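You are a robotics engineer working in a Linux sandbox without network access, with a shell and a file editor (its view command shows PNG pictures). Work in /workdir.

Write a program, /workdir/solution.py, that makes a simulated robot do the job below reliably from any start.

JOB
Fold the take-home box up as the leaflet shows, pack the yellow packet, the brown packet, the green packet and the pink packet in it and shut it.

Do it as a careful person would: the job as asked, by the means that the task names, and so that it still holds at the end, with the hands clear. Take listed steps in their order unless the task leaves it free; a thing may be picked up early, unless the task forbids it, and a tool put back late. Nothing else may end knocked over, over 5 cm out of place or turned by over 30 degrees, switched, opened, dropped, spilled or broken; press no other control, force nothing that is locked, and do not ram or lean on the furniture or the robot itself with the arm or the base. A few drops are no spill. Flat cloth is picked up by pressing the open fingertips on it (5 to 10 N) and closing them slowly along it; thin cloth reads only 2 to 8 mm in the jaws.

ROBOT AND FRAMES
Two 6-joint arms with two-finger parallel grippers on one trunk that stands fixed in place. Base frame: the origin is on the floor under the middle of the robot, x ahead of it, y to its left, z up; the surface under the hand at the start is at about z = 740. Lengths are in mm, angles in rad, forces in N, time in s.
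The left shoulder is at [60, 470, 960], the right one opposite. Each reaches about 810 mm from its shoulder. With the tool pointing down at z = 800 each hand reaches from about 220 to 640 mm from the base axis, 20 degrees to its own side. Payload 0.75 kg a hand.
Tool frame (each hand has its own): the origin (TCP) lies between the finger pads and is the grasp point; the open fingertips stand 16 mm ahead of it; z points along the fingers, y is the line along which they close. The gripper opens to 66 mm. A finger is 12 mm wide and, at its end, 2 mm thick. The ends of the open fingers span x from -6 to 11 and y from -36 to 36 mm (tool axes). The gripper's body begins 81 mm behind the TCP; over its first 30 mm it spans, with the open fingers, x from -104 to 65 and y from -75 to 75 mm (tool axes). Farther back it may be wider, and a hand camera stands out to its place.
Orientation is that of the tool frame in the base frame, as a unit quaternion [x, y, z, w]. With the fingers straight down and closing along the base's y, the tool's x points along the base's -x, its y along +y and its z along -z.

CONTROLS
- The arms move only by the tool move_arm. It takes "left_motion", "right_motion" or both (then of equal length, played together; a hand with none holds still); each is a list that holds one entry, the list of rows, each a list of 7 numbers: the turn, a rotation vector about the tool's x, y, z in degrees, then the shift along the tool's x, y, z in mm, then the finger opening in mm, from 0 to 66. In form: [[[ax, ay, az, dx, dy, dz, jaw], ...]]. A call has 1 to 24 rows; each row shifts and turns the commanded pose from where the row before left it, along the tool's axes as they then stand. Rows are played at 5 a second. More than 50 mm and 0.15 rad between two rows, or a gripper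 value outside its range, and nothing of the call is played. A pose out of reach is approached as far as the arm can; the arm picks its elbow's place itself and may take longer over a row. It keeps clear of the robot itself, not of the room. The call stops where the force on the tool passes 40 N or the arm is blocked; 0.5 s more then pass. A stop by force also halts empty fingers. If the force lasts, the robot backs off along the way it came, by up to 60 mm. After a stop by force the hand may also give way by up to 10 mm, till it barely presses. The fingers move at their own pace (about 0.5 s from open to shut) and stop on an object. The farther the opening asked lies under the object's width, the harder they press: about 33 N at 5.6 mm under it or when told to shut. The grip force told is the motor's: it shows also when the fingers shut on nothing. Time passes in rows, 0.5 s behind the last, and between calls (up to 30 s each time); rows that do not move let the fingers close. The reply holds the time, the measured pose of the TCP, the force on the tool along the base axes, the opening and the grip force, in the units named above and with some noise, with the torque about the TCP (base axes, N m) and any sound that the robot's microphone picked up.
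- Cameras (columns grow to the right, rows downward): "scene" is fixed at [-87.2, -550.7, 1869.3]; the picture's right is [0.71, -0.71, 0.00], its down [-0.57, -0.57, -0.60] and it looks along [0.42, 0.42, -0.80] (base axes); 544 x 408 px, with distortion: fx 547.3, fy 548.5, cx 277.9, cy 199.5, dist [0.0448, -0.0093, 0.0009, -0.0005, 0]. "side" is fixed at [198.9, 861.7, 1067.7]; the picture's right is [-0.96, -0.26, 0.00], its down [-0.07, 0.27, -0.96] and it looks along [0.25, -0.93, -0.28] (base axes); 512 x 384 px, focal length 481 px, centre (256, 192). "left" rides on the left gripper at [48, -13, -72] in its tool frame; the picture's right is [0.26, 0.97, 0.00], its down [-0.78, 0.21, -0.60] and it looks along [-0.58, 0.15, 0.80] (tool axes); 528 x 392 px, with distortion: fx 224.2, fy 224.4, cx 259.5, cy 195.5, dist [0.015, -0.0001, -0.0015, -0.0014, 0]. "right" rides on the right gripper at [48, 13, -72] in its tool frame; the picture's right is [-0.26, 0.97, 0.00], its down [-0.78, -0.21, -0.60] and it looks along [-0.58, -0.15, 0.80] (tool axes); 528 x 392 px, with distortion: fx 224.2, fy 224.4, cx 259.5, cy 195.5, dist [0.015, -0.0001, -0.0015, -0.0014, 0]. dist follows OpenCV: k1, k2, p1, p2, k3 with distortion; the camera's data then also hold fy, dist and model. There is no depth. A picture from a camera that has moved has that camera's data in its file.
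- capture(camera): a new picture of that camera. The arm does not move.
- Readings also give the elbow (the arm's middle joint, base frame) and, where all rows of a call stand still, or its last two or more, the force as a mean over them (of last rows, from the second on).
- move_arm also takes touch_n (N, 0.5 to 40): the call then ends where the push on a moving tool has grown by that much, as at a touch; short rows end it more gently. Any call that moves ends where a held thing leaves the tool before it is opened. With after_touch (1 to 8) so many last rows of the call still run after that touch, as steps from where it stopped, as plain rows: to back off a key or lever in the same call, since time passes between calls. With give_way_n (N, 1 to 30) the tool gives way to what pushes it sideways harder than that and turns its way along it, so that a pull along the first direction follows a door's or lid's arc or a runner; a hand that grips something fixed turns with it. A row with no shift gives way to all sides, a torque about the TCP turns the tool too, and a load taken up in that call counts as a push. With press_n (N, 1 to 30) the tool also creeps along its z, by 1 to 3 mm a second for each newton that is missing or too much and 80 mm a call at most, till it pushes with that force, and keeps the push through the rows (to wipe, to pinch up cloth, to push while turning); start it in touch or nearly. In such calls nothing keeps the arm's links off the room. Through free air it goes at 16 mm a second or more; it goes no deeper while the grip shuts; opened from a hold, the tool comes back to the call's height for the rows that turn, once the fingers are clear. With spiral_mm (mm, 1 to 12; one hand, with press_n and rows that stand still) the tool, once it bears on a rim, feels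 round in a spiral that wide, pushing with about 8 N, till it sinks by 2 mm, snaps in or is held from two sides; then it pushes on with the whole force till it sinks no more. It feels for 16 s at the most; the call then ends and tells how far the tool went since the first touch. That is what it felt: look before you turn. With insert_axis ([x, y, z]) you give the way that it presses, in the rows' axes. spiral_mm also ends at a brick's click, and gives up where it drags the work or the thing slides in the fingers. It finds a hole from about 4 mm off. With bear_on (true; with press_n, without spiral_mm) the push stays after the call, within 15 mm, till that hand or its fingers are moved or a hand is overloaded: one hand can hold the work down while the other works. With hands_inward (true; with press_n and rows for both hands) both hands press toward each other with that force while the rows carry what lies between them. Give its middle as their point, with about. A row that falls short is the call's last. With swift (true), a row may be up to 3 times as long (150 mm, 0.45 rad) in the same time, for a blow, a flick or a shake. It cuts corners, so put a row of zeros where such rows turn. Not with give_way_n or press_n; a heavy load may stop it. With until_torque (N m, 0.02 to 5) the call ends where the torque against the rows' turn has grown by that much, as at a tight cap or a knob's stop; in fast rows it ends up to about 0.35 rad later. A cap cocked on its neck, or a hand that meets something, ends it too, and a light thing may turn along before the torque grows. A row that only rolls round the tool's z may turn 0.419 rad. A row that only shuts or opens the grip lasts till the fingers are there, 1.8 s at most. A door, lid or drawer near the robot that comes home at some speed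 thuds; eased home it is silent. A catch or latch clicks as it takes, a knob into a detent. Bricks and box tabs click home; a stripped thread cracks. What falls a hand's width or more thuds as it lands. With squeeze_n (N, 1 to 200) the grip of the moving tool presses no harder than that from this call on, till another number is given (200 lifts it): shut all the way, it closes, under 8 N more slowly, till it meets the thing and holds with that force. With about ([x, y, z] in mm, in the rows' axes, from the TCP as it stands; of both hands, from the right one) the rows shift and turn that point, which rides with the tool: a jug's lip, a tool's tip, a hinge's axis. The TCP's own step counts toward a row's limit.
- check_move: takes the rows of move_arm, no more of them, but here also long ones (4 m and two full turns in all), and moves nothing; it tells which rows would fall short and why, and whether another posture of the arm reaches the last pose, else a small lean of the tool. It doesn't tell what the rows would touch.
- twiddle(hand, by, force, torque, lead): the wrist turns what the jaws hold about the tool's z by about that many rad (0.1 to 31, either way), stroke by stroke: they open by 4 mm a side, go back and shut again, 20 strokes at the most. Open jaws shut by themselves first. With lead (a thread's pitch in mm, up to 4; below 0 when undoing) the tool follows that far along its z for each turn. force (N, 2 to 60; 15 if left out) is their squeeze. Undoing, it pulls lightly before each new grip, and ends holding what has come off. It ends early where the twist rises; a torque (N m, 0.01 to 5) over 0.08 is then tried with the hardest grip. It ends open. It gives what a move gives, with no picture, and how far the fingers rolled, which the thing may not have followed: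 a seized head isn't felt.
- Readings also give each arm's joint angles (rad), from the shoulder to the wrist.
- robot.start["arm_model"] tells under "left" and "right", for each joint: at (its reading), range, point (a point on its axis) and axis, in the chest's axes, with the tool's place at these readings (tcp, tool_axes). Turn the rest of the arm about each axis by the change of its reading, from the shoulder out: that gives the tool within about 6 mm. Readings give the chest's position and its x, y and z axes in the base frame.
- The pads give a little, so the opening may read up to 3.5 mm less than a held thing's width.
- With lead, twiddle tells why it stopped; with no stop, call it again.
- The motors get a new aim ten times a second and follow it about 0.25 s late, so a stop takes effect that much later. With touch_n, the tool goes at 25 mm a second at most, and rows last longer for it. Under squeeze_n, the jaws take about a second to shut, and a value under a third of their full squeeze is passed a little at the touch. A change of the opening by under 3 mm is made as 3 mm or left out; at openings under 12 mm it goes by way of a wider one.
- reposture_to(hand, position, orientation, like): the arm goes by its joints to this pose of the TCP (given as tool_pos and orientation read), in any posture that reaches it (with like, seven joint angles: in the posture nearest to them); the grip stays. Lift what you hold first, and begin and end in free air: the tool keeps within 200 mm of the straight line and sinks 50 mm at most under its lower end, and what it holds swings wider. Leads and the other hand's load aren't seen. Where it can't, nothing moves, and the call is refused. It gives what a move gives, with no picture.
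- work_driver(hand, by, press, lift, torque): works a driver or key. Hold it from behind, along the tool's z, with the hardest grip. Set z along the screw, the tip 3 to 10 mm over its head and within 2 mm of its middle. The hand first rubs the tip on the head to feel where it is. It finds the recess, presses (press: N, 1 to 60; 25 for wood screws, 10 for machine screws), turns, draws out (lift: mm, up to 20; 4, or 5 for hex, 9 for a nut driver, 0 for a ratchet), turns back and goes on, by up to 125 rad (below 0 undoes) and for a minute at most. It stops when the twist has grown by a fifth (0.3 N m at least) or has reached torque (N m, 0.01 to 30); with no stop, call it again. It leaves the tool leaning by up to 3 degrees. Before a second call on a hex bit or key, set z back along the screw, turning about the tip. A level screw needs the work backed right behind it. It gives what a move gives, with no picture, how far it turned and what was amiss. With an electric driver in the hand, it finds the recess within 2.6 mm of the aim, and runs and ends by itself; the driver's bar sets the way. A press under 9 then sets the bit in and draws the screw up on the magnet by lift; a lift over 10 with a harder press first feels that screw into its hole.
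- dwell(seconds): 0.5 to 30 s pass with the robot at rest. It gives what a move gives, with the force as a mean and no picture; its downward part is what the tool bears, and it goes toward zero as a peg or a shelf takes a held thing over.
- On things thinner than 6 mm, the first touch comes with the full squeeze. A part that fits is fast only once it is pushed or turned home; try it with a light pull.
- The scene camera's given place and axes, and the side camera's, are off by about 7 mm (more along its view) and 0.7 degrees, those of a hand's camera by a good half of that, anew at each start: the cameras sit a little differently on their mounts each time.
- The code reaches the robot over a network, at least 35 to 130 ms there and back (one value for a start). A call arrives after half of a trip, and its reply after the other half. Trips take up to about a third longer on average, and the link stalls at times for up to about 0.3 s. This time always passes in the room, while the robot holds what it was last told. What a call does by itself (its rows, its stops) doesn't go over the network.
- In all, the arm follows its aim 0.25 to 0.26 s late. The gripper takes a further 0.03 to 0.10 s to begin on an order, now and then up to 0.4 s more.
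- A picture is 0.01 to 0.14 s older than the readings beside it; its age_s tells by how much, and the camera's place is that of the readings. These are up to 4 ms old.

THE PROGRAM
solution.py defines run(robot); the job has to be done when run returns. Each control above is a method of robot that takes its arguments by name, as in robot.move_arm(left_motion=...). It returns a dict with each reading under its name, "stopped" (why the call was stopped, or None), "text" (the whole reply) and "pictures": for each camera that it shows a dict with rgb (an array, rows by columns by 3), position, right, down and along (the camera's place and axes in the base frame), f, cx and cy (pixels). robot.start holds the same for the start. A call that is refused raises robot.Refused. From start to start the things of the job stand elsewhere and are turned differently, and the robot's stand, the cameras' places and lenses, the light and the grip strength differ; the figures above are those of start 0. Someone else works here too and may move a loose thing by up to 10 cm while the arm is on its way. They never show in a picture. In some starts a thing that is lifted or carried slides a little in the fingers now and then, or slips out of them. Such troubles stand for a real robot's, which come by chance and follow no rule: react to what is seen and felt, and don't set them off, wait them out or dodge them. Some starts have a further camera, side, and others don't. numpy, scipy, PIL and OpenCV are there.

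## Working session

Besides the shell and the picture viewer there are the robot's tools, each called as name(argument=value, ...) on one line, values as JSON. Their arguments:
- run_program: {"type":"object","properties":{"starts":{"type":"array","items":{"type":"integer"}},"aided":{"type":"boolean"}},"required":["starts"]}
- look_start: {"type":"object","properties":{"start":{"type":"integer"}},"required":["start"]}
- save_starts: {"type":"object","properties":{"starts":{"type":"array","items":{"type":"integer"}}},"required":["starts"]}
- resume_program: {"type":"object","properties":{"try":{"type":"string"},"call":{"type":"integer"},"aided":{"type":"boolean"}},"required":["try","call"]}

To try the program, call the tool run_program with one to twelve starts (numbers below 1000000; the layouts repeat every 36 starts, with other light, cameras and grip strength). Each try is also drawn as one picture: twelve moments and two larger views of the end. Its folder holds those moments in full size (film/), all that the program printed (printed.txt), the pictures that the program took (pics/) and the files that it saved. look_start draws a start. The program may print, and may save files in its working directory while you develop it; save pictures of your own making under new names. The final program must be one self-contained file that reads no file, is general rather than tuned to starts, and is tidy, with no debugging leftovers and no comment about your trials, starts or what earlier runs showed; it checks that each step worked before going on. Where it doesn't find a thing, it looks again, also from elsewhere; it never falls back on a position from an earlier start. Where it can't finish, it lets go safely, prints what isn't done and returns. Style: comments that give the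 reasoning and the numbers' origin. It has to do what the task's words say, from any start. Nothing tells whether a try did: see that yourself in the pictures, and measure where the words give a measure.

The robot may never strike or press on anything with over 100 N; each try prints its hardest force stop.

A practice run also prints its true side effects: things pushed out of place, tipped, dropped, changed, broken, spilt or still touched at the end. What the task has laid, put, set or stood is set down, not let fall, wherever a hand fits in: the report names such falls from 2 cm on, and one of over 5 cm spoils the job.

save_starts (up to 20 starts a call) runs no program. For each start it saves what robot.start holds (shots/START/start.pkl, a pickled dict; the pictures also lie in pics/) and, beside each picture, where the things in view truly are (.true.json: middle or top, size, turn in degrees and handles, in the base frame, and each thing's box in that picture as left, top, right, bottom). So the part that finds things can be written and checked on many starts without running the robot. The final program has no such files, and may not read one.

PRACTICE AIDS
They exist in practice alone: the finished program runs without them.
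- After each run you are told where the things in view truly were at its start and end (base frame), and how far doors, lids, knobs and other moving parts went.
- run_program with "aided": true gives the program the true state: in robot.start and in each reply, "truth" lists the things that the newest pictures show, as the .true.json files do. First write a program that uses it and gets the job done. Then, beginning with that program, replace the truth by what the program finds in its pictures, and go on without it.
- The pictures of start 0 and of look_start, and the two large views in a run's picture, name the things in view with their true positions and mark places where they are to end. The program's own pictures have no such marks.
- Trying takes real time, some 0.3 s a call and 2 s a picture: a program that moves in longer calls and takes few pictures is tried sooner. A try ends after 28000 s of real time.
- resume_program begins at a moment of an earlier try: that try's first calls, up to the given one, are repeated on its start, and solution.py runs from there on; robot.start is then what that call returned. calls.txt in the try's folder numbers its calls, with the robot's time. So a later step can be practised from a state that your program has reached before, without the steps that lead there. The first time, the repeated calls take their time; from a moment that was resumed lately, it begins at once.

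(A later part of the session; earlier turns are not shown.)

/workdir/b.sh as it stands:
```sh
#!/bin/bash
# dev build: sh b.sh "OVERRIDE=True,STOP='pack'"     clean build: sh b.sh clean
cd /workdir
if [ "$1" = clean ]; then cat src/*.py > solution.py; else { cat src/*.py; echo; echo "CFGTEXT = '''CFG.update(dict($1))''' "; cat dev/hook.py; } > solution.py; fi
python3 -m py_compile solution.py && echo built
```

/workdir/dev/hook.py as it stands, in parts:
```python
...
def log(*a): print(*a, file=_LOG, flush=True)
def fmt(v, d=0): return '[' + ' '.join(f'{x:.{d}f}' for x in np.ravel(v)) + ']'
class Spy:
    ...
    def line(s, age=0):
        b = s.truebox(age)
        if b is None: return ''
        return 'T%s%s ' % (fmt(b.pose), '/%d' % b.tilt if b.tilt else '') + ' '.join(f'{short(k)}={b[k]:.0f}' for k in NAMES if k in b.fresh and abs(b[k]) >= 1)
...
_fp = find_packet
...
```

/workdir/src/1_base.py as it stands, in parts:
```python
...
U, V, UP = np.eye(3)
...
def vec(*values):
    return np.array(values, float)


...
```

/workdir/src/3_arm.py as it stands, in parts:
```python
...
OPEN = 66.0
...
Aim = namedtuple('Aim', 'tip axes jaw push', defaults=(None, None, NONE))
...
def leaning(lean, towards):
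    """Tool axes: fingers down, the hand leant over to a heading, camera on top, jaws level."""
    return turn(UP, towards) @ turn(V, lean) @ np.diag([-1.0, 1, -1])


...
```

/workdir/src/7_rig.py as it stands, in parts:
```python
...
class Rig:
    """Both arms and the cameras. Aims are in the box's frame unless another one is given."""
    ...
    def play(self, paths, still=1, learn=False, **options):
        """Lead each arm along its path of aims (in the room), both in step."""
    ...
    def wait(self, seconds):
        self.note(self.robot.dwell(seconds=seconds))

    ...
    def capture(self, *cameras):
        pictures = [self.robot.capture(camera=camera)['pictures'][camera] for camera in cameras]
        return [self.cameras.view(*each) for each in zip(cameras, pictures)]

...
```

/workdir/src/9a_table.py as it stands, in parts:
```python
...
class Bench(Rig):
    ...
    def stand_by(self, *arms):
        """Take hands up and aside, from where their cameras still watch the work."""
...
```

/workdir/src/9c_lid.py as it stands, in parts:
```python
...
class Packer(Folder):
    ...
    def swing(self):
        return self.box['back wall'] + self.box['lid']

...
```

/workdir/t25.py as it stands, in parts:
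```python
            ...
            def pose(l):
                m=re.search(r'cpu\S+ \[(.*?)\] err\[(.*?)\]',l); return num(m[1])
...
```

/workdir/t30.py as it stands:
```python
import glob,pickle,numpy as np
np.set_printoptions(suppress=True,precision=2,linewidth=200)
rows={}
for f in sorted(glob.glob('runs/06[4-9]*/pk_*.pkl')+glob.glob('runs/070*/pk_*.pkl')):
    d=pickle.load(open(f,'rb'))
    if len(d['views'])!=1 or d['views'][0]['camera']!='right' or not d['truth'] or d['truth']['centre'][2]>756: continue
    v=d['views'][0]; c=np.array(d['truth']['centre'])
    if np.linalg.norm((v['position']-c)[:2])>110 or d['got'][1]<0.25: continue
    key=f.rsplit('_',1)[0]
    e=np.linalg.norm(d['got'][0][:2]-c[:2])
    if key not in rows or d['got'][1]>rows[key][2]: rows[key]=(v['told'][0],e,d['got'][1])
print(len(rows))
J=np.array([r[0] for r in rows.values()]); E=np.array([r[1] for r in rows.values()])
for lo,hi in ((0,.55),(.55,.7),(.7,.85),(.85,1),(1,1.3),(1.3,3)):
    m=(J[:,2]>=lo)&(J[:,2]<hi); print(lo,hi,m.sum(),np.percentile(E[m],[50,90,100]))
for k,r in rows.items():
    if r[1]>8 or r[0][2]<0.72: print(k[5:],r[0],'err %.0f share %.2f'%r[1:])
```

```bash
cd /workdir && sed -i "s/    d=pickle.load(open(f,'rb'))/    try: d=pickle.load(open(f,'rb'))\n    except Exception: continue/" t30.py && python3 t30.py
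```

```text
726
0 0.55 22 [ 5.23 15.21 19.26]
0.55 0.7 42 [ 5.71 10.24 14.48]
0.7 0.85 63 [ 6.66 11.72 44.67]
0.85 1 69 [ 5.99 10.16 12.16]
1 1.3 128 [ 5.77 10.13 12.15]
1.3 3 402 [ 5.04 10.07 16.82]
064_start1/pk_019 [ 0.78  0.78  1.19 -0.02  1.4  -0.17] err 8 share 0.90
064_start1/pk_034 [ 0.77  0.84  0.97 -0.36  0.91 -1.94] err 9 share 0.93
064_start1/pk_036 [ 0.73  1.1   0.68 -0.33  0.93 -2.01] err 9 share 0.88
064_start1/pk_066 [0.52 0.58 1.36 0.12 0.91 2.84] err 10 share 0.93
064_start1/pk_068 [0.52 0.77 1.25 0.14 0.84 2.82] err 8 share 0.89
064_start10/pk_032 [ 0.66  1.01  0.54 -0.13  1.5  -2.19] err 2 share 0.95
064_start10/pk_034 [ 0.64  1.12  0.53 -0.15  1.39 -2.19] err 4 share 0.88
064_start10/pk_443 [ 0.54  0.53  1.68 -0.17  0.82 -2.23] err 10 share 0.73
064_start11/pk_530 [ 0.34  0.88  1.   -0.12  1.13 -2.6 ] err 8 share 0.83
064_start12/pk_017 [ 0.67  0.67  1.17 -0.14  1.47 -0.83] err 8 share 0.89
064_start12/pk_053 [0.56 0.79 0.99 0.25 1.16 2.44] err 10 share 0.96
064_start12/pk_055 [0.59 0.98 0.85 0.23 1.1  2.46] err 10 share 0.94
064_start12/pk_416 [0.68 0.23 1.89 0.15 1.19 0.93] err 9 share 0.85
064_start12/pk_419 [ 0.92  0.24  2.18 -0.27  0.72 -1.78] err 9 share 0.81
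064_start12/pk_440 [ 0.64  0.26  1.91 -0.23  0.72 -2.54] err 10 share 0.82
064_start12/pk_442 [ 0.61  0.46  1.86 -0.26  0.58 -2.54] err 10 share 0.78
064_start12/pk_462 [0.39 0.89 0.77 0.01 1.72 0.2 ] err 12 share 0.98
064_start12/pk_464 [0.4  0.88 1.   0.02 1.49 0.18] err 11 share 0.95
064_start12/pk_485 [ 0.49  0.9   0.79 -0.3   1.31 -2.11] err 13 share 0.95
064_start12/pk_487 [ 0.46  1.09  0.64 -0.29  1.27 -2.13] err 14 share 0.92
064_start13/pk_069 [0.45 1.04 0.5  0.41 1.5  1.83] err 4 share 0.93
064_start13/pk_071 [0.48 1.12 0.57 0.41 1.35 1.8 ] err 5 share 0.88
064_start13/pk_542 [0.54 0.96 0.61 0.11 1.38 2.92] err 5 share 0.95
064_start13/pk_544 [0.55 1.04 0.69 0.11 1.21 2.92] err 6 share 0.91
064_start14/pk_017 [ 0.76  0.37  1.68 -0.14  1.23 -0.9 ] err 12 share 0.88
064_start14/pk_019 [ 0.74  0.47  1.78 -0.17  1.04 -0.87] err 11 share 0.85
064_start14/pk_032 [ 0.94  0.2   1.95 -0.14  1.17 -0.67] err 11 share 0.90
064_start14/pk_034 [ 0.93  0.32  2.04 -0.15  0.96 -0.64] err 10 share 0.89
064_start14/pk_064 [ 0.57  1.21  0.42 -0.18  2.17 -0.54] err 10 share 0.81
064_start14/pk_066 [ 0.56  1.09  0.61 -0.17  1.79 -0.51] err 9 share 0.73
064_start14/pk_082 [ 0.55  1.18  0.46 -0.15  2.16 -0.42] err 11 share 0.78
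064_start14/pk_084 [ 0.53  1.1   0.58 -0.13  1.82 -0.4 ] err 10 share 0.73
064_start15/pk_017 [ 0.93  0.37  1.66 -0.12  1.24 -0.91] err 9 share 0.85
064_start15/pk_032 [ 0.58  0.83  0.86 -0.1   1.36 -2.36] err 9 share 0.88
064_start15/pk_034 [ 0.56  0.95  0.86 -0.1   1.23 -2.36] err 10 share 0.80
064_start15/pk_047 [ 0.8   0.62  1.24 -0.12  1.41 -0.93] err 8 share 0.84
064_start15/pk_100 [ 0.75  0.14  2.02 -0.14  0.88 -2.28] err 12 share 0.83
064_start15/pk_102 [ 0.72  0.31  2.05 -0.18  0.7  -2.15] err 8 share 0.78
064_start4/pk_019 [ 0.83  0.38  1.93 -0.17  0.9  -1.3 ] err 12 share 0.73
064_start4/pk_420 [ 0.8   0.1   2.07 -0.14  0.93 -1.87] err 14 share 0.80
064_start4/pk_422 [ 0.75  0.29  2.09 -0.18  0.74 -1.84] err 13 share 0.67
064_start4/pk_440 [0.62 0.33 1.77 0.54 0.86 2.01] err 10 share 0.54
064_start4/pk_442 [0.07 0.94 0.77 0.58 1.36 1.8 ] err 14 share 0.87
064_start4/pk_444 [0.14 1.1  0.65 0.58 1.3  1.83] err 14 share 0.83
064_start4/pk_463 [ 0.49  0.64  1.21 -0.02  1.49 -0.43] err 9 share 0.91
064_start4/pk_465 [ 0.48  0.69  1.35 -0.03  1.28 -0.43] err 8 share 0.82
064_start4/pk_478 [ 0.58  0.4   1.62 -0.02  1.32 -0.29] err 10 share 0.90
064_start4/pk_501 [ 0.45  0.86  0.8  -0.1   1.59 -1.12] err 11 share 0.96
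064_start4/pk_503 [ 0.43  0.92  0.91 -0.1   1.42 -1.1 ] err 11 share 0.82
064_start5/pk_512 [ 0.49  1.08  0.63 -0.12  1.12 -2.63] err 1 share 0.87
065_start1/pk_017 [ 0.78  0.75  1.   -0.01  1.61 -0.19] err 9 share 0.93
065_start1/pk_034 [ 0.77  0.84  0.97 -0.37  0.9  -1.94] err 9 share 0.93
065_start1/pk_036 [ 0.73  1.1   0.66 -0.32  0.94 -2.02] err 9 share 0.88
065_start13/pk_062 [0.45 1.02 0.54 0.41 1.47 1.82] err 4 share 0.94
065_start13/pk_064 [0.48 1.11 0.59 0.42 1.33 1.79] err 5 share 0.90
065_start14/pk_017 [ 0.76  0.37  1.67 -0.13  1.24 -0.91] err 11 share 0.88
065_start14/pk_019 [ 0.74  0.47  1.78 -0.17  1.03 -0.87] err 10 share 0.86
065_start14/pk_032 [ 0.94  0.2   1.94 -0.13  1.17 -0.67] err 11 share 0.91
065_start14/pk_034 [ 0.92  0.33  2.04 -0.16  0.95 -0.64] err 10 share 0.89
065_start15/pk_017 [ 0.93  0.37  1.66 -0.12  1.23 -0.9 ] err 9 share 0.86
065_start15/pk_032 [ 0.58  0.83  0.85 -0.1   1.36 -2.36] err 9 share 0.89
065_start15/pk_034 [ 0.56  0.96  0.84 -0.09  1.24 -2.36] err 11 share 0.79
065_start15/pk_047 [ 0.8   0.62  1.24 -0.12  1.41 -0.93] err 8 share 0.84
066_start17/pk_032 [ 0.74  0.92  0.69 -0.14  1.64 -0.92] err 1 share 0.97
066_start32/pk_017 [ 1.    0.67  1.15 -0.15  1.51 -0.57] err 9 share 0.93
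066_start32/pk_019 [ 1.    0.72  1.3  -0.16  1.32 -0.55] err 9 share 0.91
066_start32/pk_032 [0.49 0.81 1.02 0.39 1.02 2.21] err 11 share 0.95
066_start32/pk_034 [0.53 1.   0.85 0.37 0.98 2.25] err 10 share 0.93
066_start32/pk_047 [0.58 0.88 0.82 0.29 1.5  1.58] err 10 share 0.91
066_start32/pk_049 [0.62 0.95 0.9  0.3  1.34 1.58] err 10 share 0.90
066_start32/pk_063 [ 0.93  0.83  0.86 -0.18  1.64 -0.68] err 11 share 0.89
067_start16/pk_478 [ 0.56  1.    0.54 -0.05  1.78 -0.48] err 3 share 0.99
067_start17/pk_032 [ 0.74  0.93  0.68 -0.14  1.64 -0.92] err 1 share 0.94
067_start17/pk_515 [0.47 0.97 0.61 0.02 1.4  2.82] err 1 share 0.93
067_start17/pk_549 [ 0.93  0.93  0.67 -0.14  1.66 -0.77] err 1 share 0.89
067_start17/pk_578 [ 0.92  0.93  0.67 -0.14  1.68 -0.72] err 1 share 0.88
067_start17/pk_607 [ 0.9   0.98  0.59 -0.13  1.72 -0.63] err 1 share 0.89
067_start17/pk_638 [ 0.93  0.92  0.71 -0.13  1.66 -0.67] err 1 share 0.91
067_start17/pk_669 [ 0.93  0.91  0.71 -0.13  1.67 -0.66] err 1 share 0.91
067_start18/pk_422 [0.37 0.88 0.77 0.13 1.4  2.33] err 9 share 0.81
067_start18/pk_424 [0.39 1.06 0.66 0.13 1.34 2.34] err 8 share 0.84
067_start2/pk_047 [ 0.78  1.01  0.53 -0.12  1.71 -0.82] err 6 share 0.96
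067_start2/pk_498 [ 0.88  0.14  2.02 -0.22  0.94 -1.55] err 9 share 0.86
067_start2/pk_520 [0.37 1.04 0.45 0.07 1.8  0.45] err 6 share 0.87
067_start2/pk_566 [ 0.51  0.98  0.58 -0.13  1.46 -2.15] err 7 share 0.93
067_start2/pk_568 [ 0.49  1.1   0.56 -0.13  1.36 -2.15] err 9 share 0.86
067_start3/pk_062 [ 0.62  0.79  0.99 -0.18  1.11 -2.65] err 9 share 0.94
067_start3/pk_451 [ 0.7   0.18  1.98 -0.21  0.95 -2.09] err 9 share 0.81
067_start3/pk_453 [ 0.67  0.34  2.02 -0.24  0.75 -2.05] err 11 share 0.73
067_start3/pk_473 [0.46 0.84 0.84 0.06 1.66 0.43] err 11 share 0.92
067_start3/pk_475 [0.48 0.86 1.06 0.07 1.44 0.43] err 10 share 0.92
067_start3/pk_496 [ 0.61  0.8   0.97 -0.2   1.12 -2.64] err 10 share 0.96
067_start3/pk_498 [ 0.59  0.98  0.86 -0.18  1.05 -2.67] err 10 share 0.91
067_start3/pk_562 [ 0.88  0.92  0.7  -0.13  1.72 -0.71] err 8 share 0.83
067_start9/pk_510 [ 0.94  0.98  0.56 -0.11  1.68 -0.81] err 4 share 0.87
068_start1/pk_032 [ 0.78  0.78  1.15 -0.5   0.73 -2.29] err 9 share 0.94
068_start14/pk_017 [ 0.76  0.37  1.68 -0.14  1.24 -0.91] err 13 share 0.88
068_start14/pk_019 [ 0.74  0.47  1.77 -0.17  1.04 -0.87] err 11 share 0.51
068_start14/pk_023 [0.52 0.28 1.83 0.28 1.25 1.81] err 10 share 0.67
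068_start14/pk_025 [0.56 0.46 1.84 0.29 1.16 1.21] err 11 share 0.67
068_start14/pk_040 [ 0.7  -0.18  2.52  0.38  0.47  1.8 ] err 11 share 0.95
068_start14/pk_042 [ 0.78  0.07  2.47 -0.05  0.33  2.28] err 10 share 0.74
068_start14/pk_056 [ 0.9   0.29  1.8  -0.15  1.21 -0.8 ] err 12 share 0.82
068_start14/pk_058 [ 0.87  0.41  1.88 -0.13  1.02 -0.67] err 10 share 0.74
068_start14/pk_075 [ 0.9   0.29  1.79 -0.14  1.23 -0.67] err 16 share 0.34
068_start14/pk_077 [ 0.9   0.4   1.89 -0.14  1.02 -0.65] err 9 share 0.43
068_start15/pk_034 [ 0.56  0.95  0.85 -0.1   1.24 -2.36] err 9 share 0.78
068_start17/pk_032 [ 0.74  0.93  0.68 -0.14  1.65 -0.93] err 2 share 0.94
068_start21/pk_047 [ 0.8   1.09  0.43 -0.22  1.85 -0.78] err 8 share 0.92
068_start21/pk_049 [ 0.79  1.03  0.74 -0.23  1.55 -0.75] err 10 share 0.97
068_start22/pk_017 [ 0.67  0.32  1.75 -0.18  1.14 -1.13] err 9 share 0.91
068_start7/pk_017 [ 0.74  1.18  0.39 -0.09  2.07 -0.45] err 1 share 0.87
068_start7/pk_057 [0.57 1.08 0.69 0.52 1.06 2.04] err 3 share 0.92
069_start14/pk_017 [ 0.76  0.37  1.67 -0.14  1.24 -0.91] err 12 share 0.88
069_start14/pk_019 [ 0.74  0.46  1.78 -0.17  1.03 -0.87] err 11 share 0.86
069_start14/pk_032 [ 0.94  0.2   1.95 -0.14  1.17 -0.67] err 11 share 0.91
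069_start14/pk_034 [ 0.92  0.32  2.04 -0.15  0.96 -0.64] err 10 share 0.89
069_start14/pk_438 [0.67 0.06 2.14 0.22 0.96 1.58] err 10 share 0.88
069_start14/pk_441 [ 0.93  0.28  2.1  -0.22  0.87 -1.01] err 11 share 0.80
069_start14/pk_459 [0.67 0.26 1.66 0.41 1.02 2.04] err 10 share 0.81
069_start14/pk_461 [0.52 0.76 0.98 0.05 1.6  0.25] err 10 share 0.90
069_start14/pk_464 [ 0.56  0.55  1.62 -0.07  0.84 -2.8 ] err 10 share 0.80
069_start14/pk_482 [0.67 0.25 1.67 0.42 1.02 2.04] err 9 share 0.91
069_start14/pk_484 [0.31 0.87 0.79 0.17 1.44 2.02] err 10 share 0.95
069_start14/pk_489 [0.11 0.93 0.86 0.68 1.23 1.69] err 10 share 0.94
069_start14/pk_491 [0.2  0.84 1.05 0.6  0.87 2.08] err 10 share 0.95
069_start14/pk_493 [0.26 1.07 0.78 0.56 0.87 2.16] err 11 share 0.92
069_start14/pk_510 [0.67 0.25 1.67 0.42 1.02 2.03] err 9 share 0.98
069_start14/pk_512 [0.38 0.68 1.14 0.07 1.52 0.34] err 11 share 0.95
069_start14/pk_514 [0.38 0.72 1.31 0.08 1.31 0.36] err 11 share 0.92
069_start14/pk_532 [0.67 0.26 1.66 0.42 1.02 2.04] err 9 share 0.98
069_start15/pk_454 [ 0.81  0.12  2.04 -0.17  0.93 -1.95] err 11 share 0.86
069_start15/pk_456 [ 0.77  0.3   2.08 -0.21  0.71 -1.92] err 12 share 0.75
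069_start15/pk_498 [0.53 0.9  0.73 0.07 1.37 2.9 ] err 8 share 0.87
069_start15/pk_500 [0.55 1.03 0.7  0.07 1.27 2.9 ] err 9 share 0.83
069_start15/pk_517 [0.64 0.3  1.58 0.44 1.05 2.03] err 8 share 0.96
069_start15/pk_540 [0.64 0.3  1.59 0.45 1.04 2.04] err 8 share 0.97
069_start17/pk_032 [ 0.75  0.96  0.61 -0.14  1.68 -0.91] err 2 share 0.94
069_start17/pk_513 [0.48 1.   0.57 0.01 1.42 2.84] err 5 share 0.90
069_start21/pk_047 [ 0.72  0.84  0.89 -0.33  1.24 -1.39] err 9 share 0.63
069_start21/pk_049 [ 0.81  1.09  0.38 -0.22  1.85 -0.79] err 12 share 0.96
069_start21/pk_051 [ 0.79  1.03  0.68 -0.23  1.57 -0.75] err 8 share 0.93
069_start21/pk_458 [ 1.03  0.18  1.99 -0.27  1.13 -0.76] err 8 share 0.87
069_start21/pk_460 [ 1.    0.3   2.09 -0.29  0.92 -0.75] err 8 share 0.86
069_start21/pk_526 [0.46 1.1  0.61 0.23 1.37 1.77] err 7 share 0.91
069_start22/pk_017 [ 0.67  0.32  1.76 -0.18  1.14 -1.13] err 8 share 0.88
069_start22/pk_451 [0.32 1.07 0.44 0.17 1.65 1.68] err 5 share 0.95
069_start22/pk_453 [0.35 1.07 0.61 0.17 1.43 1.68] err 4 share 0.91
069_start23/pk_526 [ 0.49  0.93  0.68 -0.03  1.34 -2.92] err 2 share 0.94
069_start23/pk_528 [ 0.49  1.07  0.63 -0.04  1.26 -2.81] err 3 share 0.90
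069_start24/pk_524 [0.24 0.87 0.99 0.65 0.94 1.96] err 9 share 0.96
069_start24/pk_526 [0.33 1.   0.92 0.57 0.75 2.16] err 9 share 0.92
069_start24/pk_542 [0.42 0.97 0.59 0.04 1.4  2.84] err 8 share 0.95
069_start24/pk_544 [0.43 1.06 0.64 0.04 1.25 2.91] err 9 share 0.92
069_start25/pk_032 [ 0.73  1.12  0.39 -0.12  1.88 -0.85] err 6 share 0.94
069_start25/pk_034 [ 0.72  1.03  0.7  -0.11  1.55 -0.82] err 5 share 0.84
069_start25/pk_076 [0.57 0.39 1.77 0.63 0.75 1.88] err 14 share 0.48
069_start25/pk_078 [0.5  0.42 1.71 0.53 0.66 2.18] err 15 share 0.84
069_start25/pk_080 [0.55 0.63 1.59 0.53 0.54 2.26] err 14 share 0.82
069_start25/pk_093 [0.5  0.96 0.66 0.33 1.4  2.03] err 6 share 0.94
069_start25/pk_095 [0.55 1.09 0.61 0.33 1.3  2.03] err 6 share 0.93
069_start25/pk_495 [0.6  0.32 1.75 0.13 1.26 0.58] err 8 share 0.91
069_start25/pk_517 [0.36 0.58 1.53 0.19 0.41 2.92] err 17 share 0.59
069_start25/pk_543 [ 0.58  0.45  1.55 -0.12  1.06 -2.25] err 12 share 0.90
069_start25/pk_545 [ 0.55  0.59  1.55 -0.13  0.91 -2.25] err 16 share 0.82
069_start25/pk_571 [0.53 0.97 0.81 0.11 1.24 2.63] err 10 share 0.85
070_start27/pk_563 [ 0.64  1.08  0.71 -0.27  0.87 -2.64] err 2 share 0.89
070_start27/pk_580 [0.56 0.96 0.64 0.   1.38 2.95] err 2 share 0.91
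070_start28/pk_462 [ 0.58  1.12  0.45 -0.16  1.9  -0.45] err 5 share 0.94
070_start28/pk_464 [ 0.57  1.06  0.66 -0.15  1.6  -0.45] err 4 share 0.92
070_start29/pk_017 [0.62 1.01 0.5  0.1  1.68 0.63] err 19 share 0.99
070_start29/pk_023 [0.62 1.05 0.43 0.09 1.72 0.63] err 2 share 0.96
070_start29/pk_025 [0.63 1.06 0.75 0.09 1.45 0.62] err 45 share 0.28
070_start29/pk_032 [0.62 1.02 0.46 0.08 1.71 0.63] err 19 share 0.96
070_start29/pk_038 [0.62 1.04 0.45 0.09 1.71 0.62] err 1 share 0.93
070_start29/pk_053 [0.62 1.08 0.41 0.07 1.76 0.64] err 2 share 0.94
070_start29/pk_055 [0.63 1.02 0.73 0.09 1.47 0.62] err 41 share 0.37
070_start29/pk_062 [0.62 1.01 0.49 0.07 1.68 0.64] err 16 share 0.99
070_start30/pk_032 [ 0.81  0.75  1.   -0.09  1.55 -0.65] err 9 share 0.86
070_start30/pk_048 [0.6  0.67 1.15 0.16 1.23 2.42] err 8 share 0.94
070_start30/pk_051 [ 0.71  1.13  0.49 -0.08  1.68 -0.59] err 6 share 0.85
070_start30/pk_471 [ 0.42  0.83  0.86 -0.01  1.3  -2.81] err 10 share 0.85
070_start30/pk_473 [ 0.41  0.98  0.81  0.01  1.21 -2.87] err 12 share 0.74
070_start30/pk_495 [0.51 0.78 1.2  0.1  1.03 2.92] err 9 share 0.90
070_start30/pk_514 [0.41 0.8  1.12 0.43 0.67 2.61] err 9 share 0.97
070_start30/pk_532 [0.46 0.95 0.63 0.09 1.42 2.93] err 9 share 0.95
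070_start30/pk_534 [0.47 1.02 0.71 0.1  1.25 2.92] err 7 share 0.90
070_start32/pk_017 [ 1.    0.68  1.15 -0.15  1.52 -0.58] err 10 share 0.92
070_start32/pk_019 [ 1.    0.73  1.29 -0.17  1.32 -0.55] err 9 share 0.90
070_start32/pk_032 [0.58 0.87 0.83 0.3  1.49 1.6 ] err 10 share 0.90
070_start32/pk_034 [0.62 0.95 0.9  0.31 1.34 1.57] err 10 share 0.89
070_start32/pk_048 [ 0.93  0.85  0.83 -0.18  1.66 -0.69] err 12 share 0.88
070_start32/pk_050 [ 0.92  0.87  1.03 -0.17  1.44 -0.67] err 9 share 0.88
070_start32/pk_064 [0.49 0.81 1.02 0.39 1.02 2.22] err 10 share 0.96
070_start32/pk_066 [0.53 1.   0.85 0.37 0.98 2.25] err 10 share 0.93
070_start32/pk_131 [0.55 0.69 1.24 0.13 0.77 2.82] err 12 share 0.96
070_start32/pk_133 [0.56 0.91 1.04 0.13 0.75 2.83] err 11 share 0.93
070_start32/pk_147 [ 1.04  0.05  2.14 -0.27  0.92 -1.96] err 9 share 0.82
070_start32/pk_150 [0.81 0.35 1.98 0.12 0.99 0.73] err 9 share 0.81
070_start32/pk_164 [ 0.96  0.41  1.94 -1.19  0.87 -1.1 ] err 11 share 0.92
070_start32/pk_166 [ 1.    0.5   1.77 -1.04  1.05 -1.08] err 12 share 0.92
070_start32/pk_168 [ 0.85  0.57  1.85 -1.33  0.75 -1.04] err 10 share 0.88
070_start32/pk_172 [0.61 0.68 1.28 0.11 0.74 2.88] err 11 share 0.96
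070_start32/pk_174 [0.62 0.91 1.03 0.09 0.74 2.9 ] err 10 share 0.92
070_start32/pk_188 [ 0.55  0.63  1.45 -0.48  0.52 -2.5 ] err 12 share 0.95
070_start32/pk_190 [ 0.52  0.84  1.24 -0.42  0.5  -2.57] err 12 share 0.90
070_start32/pk_647 [0.45 0.98 0.64 0.17 1.86 0.71] err 12 share 0.86
070_start32/pk_649 [0.48 0.94 0.93 0.16 1.61 0.66] err 12 share 0.83
070_start32/pk_666 [0.67 0.27 1.65 0.36 1.04 2.08] err 8 share 0.75
070_start32/pk_669 [ 1.12  0.14  2.01 -0.27  1.06 -1.36] err 8 share 0.84
070_start32/pk_671 [ 1.1   0.3   2.08 -0.3   0.84 -1.31] err 8 share 0.80
070_start32/pk_689 [0.66 0.27 1.64 0.37 1.05 2.05] err 9 share 0.85
070_start32/pk_692 [ 0.49  0.89  0.81 -0.12  1.16 -2.92] err 12 share 0.95
070_start32/pk_694 [ 0.48  1.12  0.56 -0.11  1.17 -2.93] err 12 share 0.90
070_start32/pk_714 [0.58 0.87 0.84 0.03 1.15 2.92] err 11 share 0.95
070_start32/pk_716 [0.59 1.04 0.72 0.02 1.09 2.94] err 11 share 0.93
070_start33/pk_032 [ 0.66  0.69  1.13 -0.15  1.51 -0.52] err 9 share 0.93
070_start33/pk_034 [ 0.64  0.75  1.27 -0.16  1.32 -0.51] err 8 share 0.95
070_start33/pk_444 [ 0.69  0.21  1.92 -0.26  1.01 -1.76] err 9 share 0.81
070_start33/pk_446 [ 0.65  0.37  1.96 -0.29  0.81 -1.73] err 9 share 0.80
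070_start33/pk_466 [0.47 0.81 1.04 0.28 0.92 2.51] err 11 share 0.97
070_start33/pk_468 [0.51 1.03 0.8  0.28 0.92 2.53] err 11 share 0.95
070_start33/pk_487 [0.46 0.78 0.97 0.07 1.58 0.77] err 10 share 0.95
070_start33/pk_489 [0.47 0.82 1.13 0.07 1.38 0.77] err 11 share 0.93
```

```bash
cd /workdir && cat > dev/ring.py <<'E'
arm = job.right
def watch(tag, n=6):
    for k in range(n):
        views = job.capture('right')
        p, s = _fp('pink', views, job.packets['pink'])
        log('RING', tag, k, 't%.1f' % job.robot.t, 'joints', fmt(arm.joints, 3), 'd', fmt(arm.pose()[0] - arm.aim.tip), 'mount', fmt(views[0].told[1], 1), 'pink', fmt(p - [547, -226, 36]), '%.2f' % s, 'F', fmt(job.robot.lastF))
        job.wait(0.5)
_n = Rig.note
def n2(self, reply):
    _n(self, reply); self.robot.lastF = reply['right_force']
Rig.note = n2
job.stand_by(job.left)
A = Aim(vec(506, -139, 868), leaning(10, 0), OPEN)
job.play({arm: arm.swing(A)}); watch('far')
B = A._replace(tip=vec(499, -135, 799))
job.play({arm: arm.swing(B)}); watch('near')
job.play({arm: arm.line(arm.aim, A, 10)}); watch('far slow', 3)
job.play({arm: arm.line(arm.aim, B, 10)}); watch('near slow', 3)
C = A._replace(tip=vec(470, -165, 799))
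job.play({arm: arm.swing(C._replace(tip=C.tip + UP * 70))}); watch('far2', 3)
job.play({arm: arm.swing(C)}); watch('near2', 3)
raise SystemExit
E
sh b.sh "RUN='070_start29',CALL=14,PRE='ring',MOVES=False"
```

```text
built
```

resume_program(try="070_start29", call=14, aided=true)

```text
start 29: the program ran to its end; ended at 61 s after 55 calls; force stops 0; side effects: none; picture: runs/072_start29/film.png
truly, at the start (base frame, mm): take-home box middle [417.0, 67.0, 741.0], turned -11.0 degrees; packet middle [335.0, -285.0, 752.0], turned -65.0 degrees; take-home box inside top [417.0, 69.0, 743.0], turned -11.0 degrees; packet middle [706.0, -198.0, 752.0], turned 88.0 degrees; packet middle [497.0, -137.0, 752.0], turned -179.0 degrees; packet middle [547.0, -226.0, 752.0], turned -144.0 degrees; take-home box left side middle [305.0, 89.0, 741.0], turned to 0.0 degrees (shut 90.0, open 0.0); take-home box left front ear middle [284.0, -19.0, 741.0], turned to -0.0 degrees (shut 90.0, open 0.0); take-home box front wall middle [396.0, -39.0, 741.0], turned to -0.0 degrees (shut 90.0, open 0.0); take-home box wall top middle [391.0, -64.0, 741.0], turned to 0.0 degrees (shut 90.0, open 0.0); take-home box inner wall middle [386.0, -88.0, 741.0], turned to 0.0 degrees (shut 90.0, open 0.0); take-home box left back ear middle [327.0, 194.0, 741.0], turned to 0.0 degrees (shut 90.0, open 0.0); take-home box back wall middle [437.0, 173.0, 741.0], turned to 0.0 degrees (shut 90.0, open 0.0); take-home box right side middle [528.0, 45.0, 741.0], turned to 0.0 degrees (shut 90.0, open 0.0); take-home box right front ear middle [506.0, -63.0, 741.0], turned to -0.0 degrees (shut 90.0, open 0.0); take-home box right back ear middle [548.0, 151.0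, 741.0], turned to 0.0 degrees (shut 90.0, open 0.0)
truly, at the end (base frame, mm): take-home box middle [417.0, 67.0, 741.0], turned -11.0 degrees; packet middle [335.0, -285.0, 752.0], turned -65.0 degrees; take-home box inside top [417.0, 69.0, 743.0], turned -11.0 degrees; packet middle [706.0, -198.0, 752.0], turned 88.0 degrees; packet middle [497.0, -137.0, 752.0], turned -179.0 degrees; packet middle [547.0, -226.0, 752.0], turned -144.0 degrees; take-home box right front ear middle [506.0, -63.0, 741.0], turned to -0.0 degrees (shut 90.0, open 0.0); take-home box inner wall middle [386.0, -88.0, 741.0], turned to 0.0 degrees (shut 90.0, open 0.0); take-home box wall top middle [391.0, -64.0, 741.0], turned to 0.0 degrees (shut 90.0, open 0.0); take-home box front wall middle [396.0, -39.0, 741.0], turned to -0.0 degrees (shut 90.0, open 0.0); take-home box right side middle [528.0, 45.0, 741.0], turned to 0.0 degrees (shut 90.0, open 0.0); take-home box left front ear middle [284.0, -19.0, 741.0], turned to -0.0 degrees (shut 90.0, open 0.0); take-home box left lid wing middle [356.0, 297.0, 741.0], turned to 0.0 degrees (shut 90.0, open 0.0); take-home box lid middle [457.0, 274.0, 741.0], turned to 0.0 degrees (shut 90.0, open 0.0); take-home box left back ear middle [327.0, 194.0, 741.0], turned to 0.0 degrees (shut 90.0, open 0.0); take-home box lid flap middle [476.0, 371.0, 741.0], turned to 0.0 degrees (shut 90.0, open 0.0)
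truly, parts that move: take-home box left side turns from 90 (shut) to 0 (open) degrees: 0 at the start, 0 to 0 on the way, 0 at the end; take-home box left front ear turns from 90 (shut) to 0 (open) degrees: -0 at the start, -0 to -0 on the way, -0 at the end; take-home box front wall turns from 90 (shut) to 0 (open) degrees: -0 at the start, -0 to -0 on the way, -0 at the end; take-home box wall top turns from 90 (shut) to 0 (open) degrees: 0 at the start, 0 to 0 on the way, 0 at the end; take-home box inner wall turns from 90 (shut) to 0 (open) degrees: 0 at the start, 0 to 0 on the way, 0 at the end; take-home box left back ear turns from 90 (shut) to 0 (open) degrees: 0 at the start, 0 to 0 on the way, 0 at the end; take-home box back wall turns from 90 (shut) to 0 (open) degrees: 0 at the start, 0 to 0 on the way, 0 at the end; take-home box right side turns from 90 (shut) to 0 (open) degrees: 0 at the start, 0 to 0 on the way, 0 at the end
STOPPED by hook
calls 69 t61 steps 1 last: find the things | T[417 67 -11]
```

```bash
cd /workdir && grep -E "RING|!!|>>" runs/072_start29/log.txt | cut -c1-200
```

```text
RING far 0 t22.5 joints [0.618 1.018 0.485 0.099 1.691 0.630] d [1 3 3] mount [44.4 12.2 -89.0] pink [21 -1 -4] 0.85 F [-7 -6 -1]
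RING far 1 t23.7 joints [0.618 1.026 0.480 0.099 1.700 0.630] d [-1 2 0] mount [44.2 12.4 -89.0] pink [-1 -1 -1] 0.89 F [-7 -4 -1]
RING far 2 t24.9 joints [0.618 1.028 0.476 0.099 1.700 0.630] d [-0 2 0] mount [44.3 12.3 -89.4] pink [-1 -0 -1] 0.89 F [-8 -6 -0]
RING far 3 t26.2 joints [0.618 1.028 0.475 0.099 1.700 0.630] d [0 2 1] mount [44.3 12.1 -89.2] pink [-1 -1 -1] 0.89 F [-7 -5 -2]
RING far 4 t27.4 joints [0.618 1.028 0.475 0.099 1.700 0.630] d [0 2 1] mount [44.2 12.1 -89.2] pink [-1 -1 -1] 0.89 F [-7 -4 -1]
RING far 5 t28.6 joints [0.616 1.028 0.473 0.099 1.702 0.630] d [1 1 1] mount [44.7 12.8 -88.5] pink [-2 -1 -1] 0.89 F [-6 -4 -0]
RING near 0 t31.3 joints [0.632 1.059 0.712 0.093 1.464 0.621] d [-4 -1 -18] mount [44.3 11.4 -88.7] pink [-14 1 -0] 0.49 F [8 6 -2]
RING near 1 t32.5 joints [0.632 1.059 0.721 0.093 1.464 0.621] d [-6 -3 -21] mount [44.2 11.6 -89.2] pink [-7 -2 -1] 0.55 F [8 6 -1]
RING near 2 t33.8 joints [0.632 1.058 0.723 0.093 1.464 0.621] d [-7 -3 -21] mount [44.1 11.8 -89.3] pink [-7 -2 -1] 0.55 F [7 4 -2]
RING near 3 t35.0 joints [0.632 1.058 0.723 0.093 1.463 0.621] d [-6 -3 -21] mount [44.4 11.8 -89.5] pink [-7 -2 -1] 0.55 F [7 4 -1]
RING near 4 t36.3 joints [0.632 1.056 0.723 0.093 1.463 0.621] d [-6 -3 -20] mount [44.1 11.9 -88.7] pink [-6 -2 -1] 0.55 F [6 5 -2]
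RING near 5 t37.5 joints [0.632 1.056 0.724 0.093 1.463 0.621] d [-6 -3 -20] mount [44.1 12.0 -89.1] pink [-7 -2 -1] 0.55 F [6 4 -1]
RING far slow 0 t41.0 joints [0.618 1.030 0.482 0.098 1.702 0.635] d [-1 1 -2] mount [44.1 12.4 -91.0] pink [-1 -1 -1] 0.89 F [-7 -6 -0]
RING far slow 1 t42.3 joints [0.618 1.030 0.471 0.098 1.702 0.635] d [0 2 1] mount [44.4 11.7 -88.5] pink [-2 -1 -1] 0.89 F [-6 -3 -0]
RING far slow 2 t43.5 joints [0.618 1.030 0.471 0.098 1.702 0.635] d [0 2 1] mount [44.3 11.7 -88.6] pink [-2 -1 -1] 0.89 F [-5 -4 -1]
RING near slow 0 t47.0 joints [0.630 1.033 0.723 0.098 1.463 0.621] d [-3 -0 -7] mount [44.5 12.3 -89.1] pink [-7 -2 -1] 0.59 F [4 3 0]
RING near slow 1 t48.2 joints [0.630 1.033 0.723 0.098 1.463 0.621] d [-3 -0 -7] mount [44.6 12.4 -89.0] pink [-7 -2 -1] 0.58 F [1 -0 -0]
RING near slow 2 t49.4 joints [0.630 1.033 0.723 0.098 1.461 0.621] d [-2 0 -7] mount [44.8 12.4 -89.1] pink [-7 -2 -1] 0.58 F [1 -0 1]
RING far2 0 t52.1 joints [0.618 0.735 1.025 0.091 1.445 0.606] d [-1 2 2] mount [44.2 11.9 -89.1] pink [-5 -5 -1] 0.92 F [7 4 -1]
RING far2 1 t53.3 joints [0.618 0.735 1.026 0.091 1.445 0.606] d [-1 1 2] mount [44.2 11.8 -89.5] pink [-5 -5 -1] 0.92 F [6 4 -0]
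RING far2 2 t54.5 joints [0.618 0.733 1.026 0.091 1.445 0.606] d [-1 2 3] mount [44.1 11.7 -88.7] pink [-5 -4 -1] 0.92 F [5 4 -1]
RING near2 0 t57.2 joints [0.616 0.817 1.115 0.099 1.276 0.588] d [-1 1 2] mount [44.6 12.2 -89.2] pink [-7 -3 -1] 0.62 F [1 -0 2]
RING near2 1 t58.5 joints [0.616 0.820 1.117 0.099 1.274 0.588] d [-2 1 -0] mount [44.6 12.2 -89.0] pink [-7 -3 -1] 0.62 F [-2 -2 2]
RING near2 2 t59.9 joints [0.616 0.820 1.117 0.099 1.274 0.588] d [-2 1 -0] mount [44.6 12.2 -88.8] pink [-7 -3 -1] 0.62 F [-0 -1 1]
>> STOPPED by hook
>> calls 69 t61 steps 1 last: find the things | T[417 67 -11] 
```

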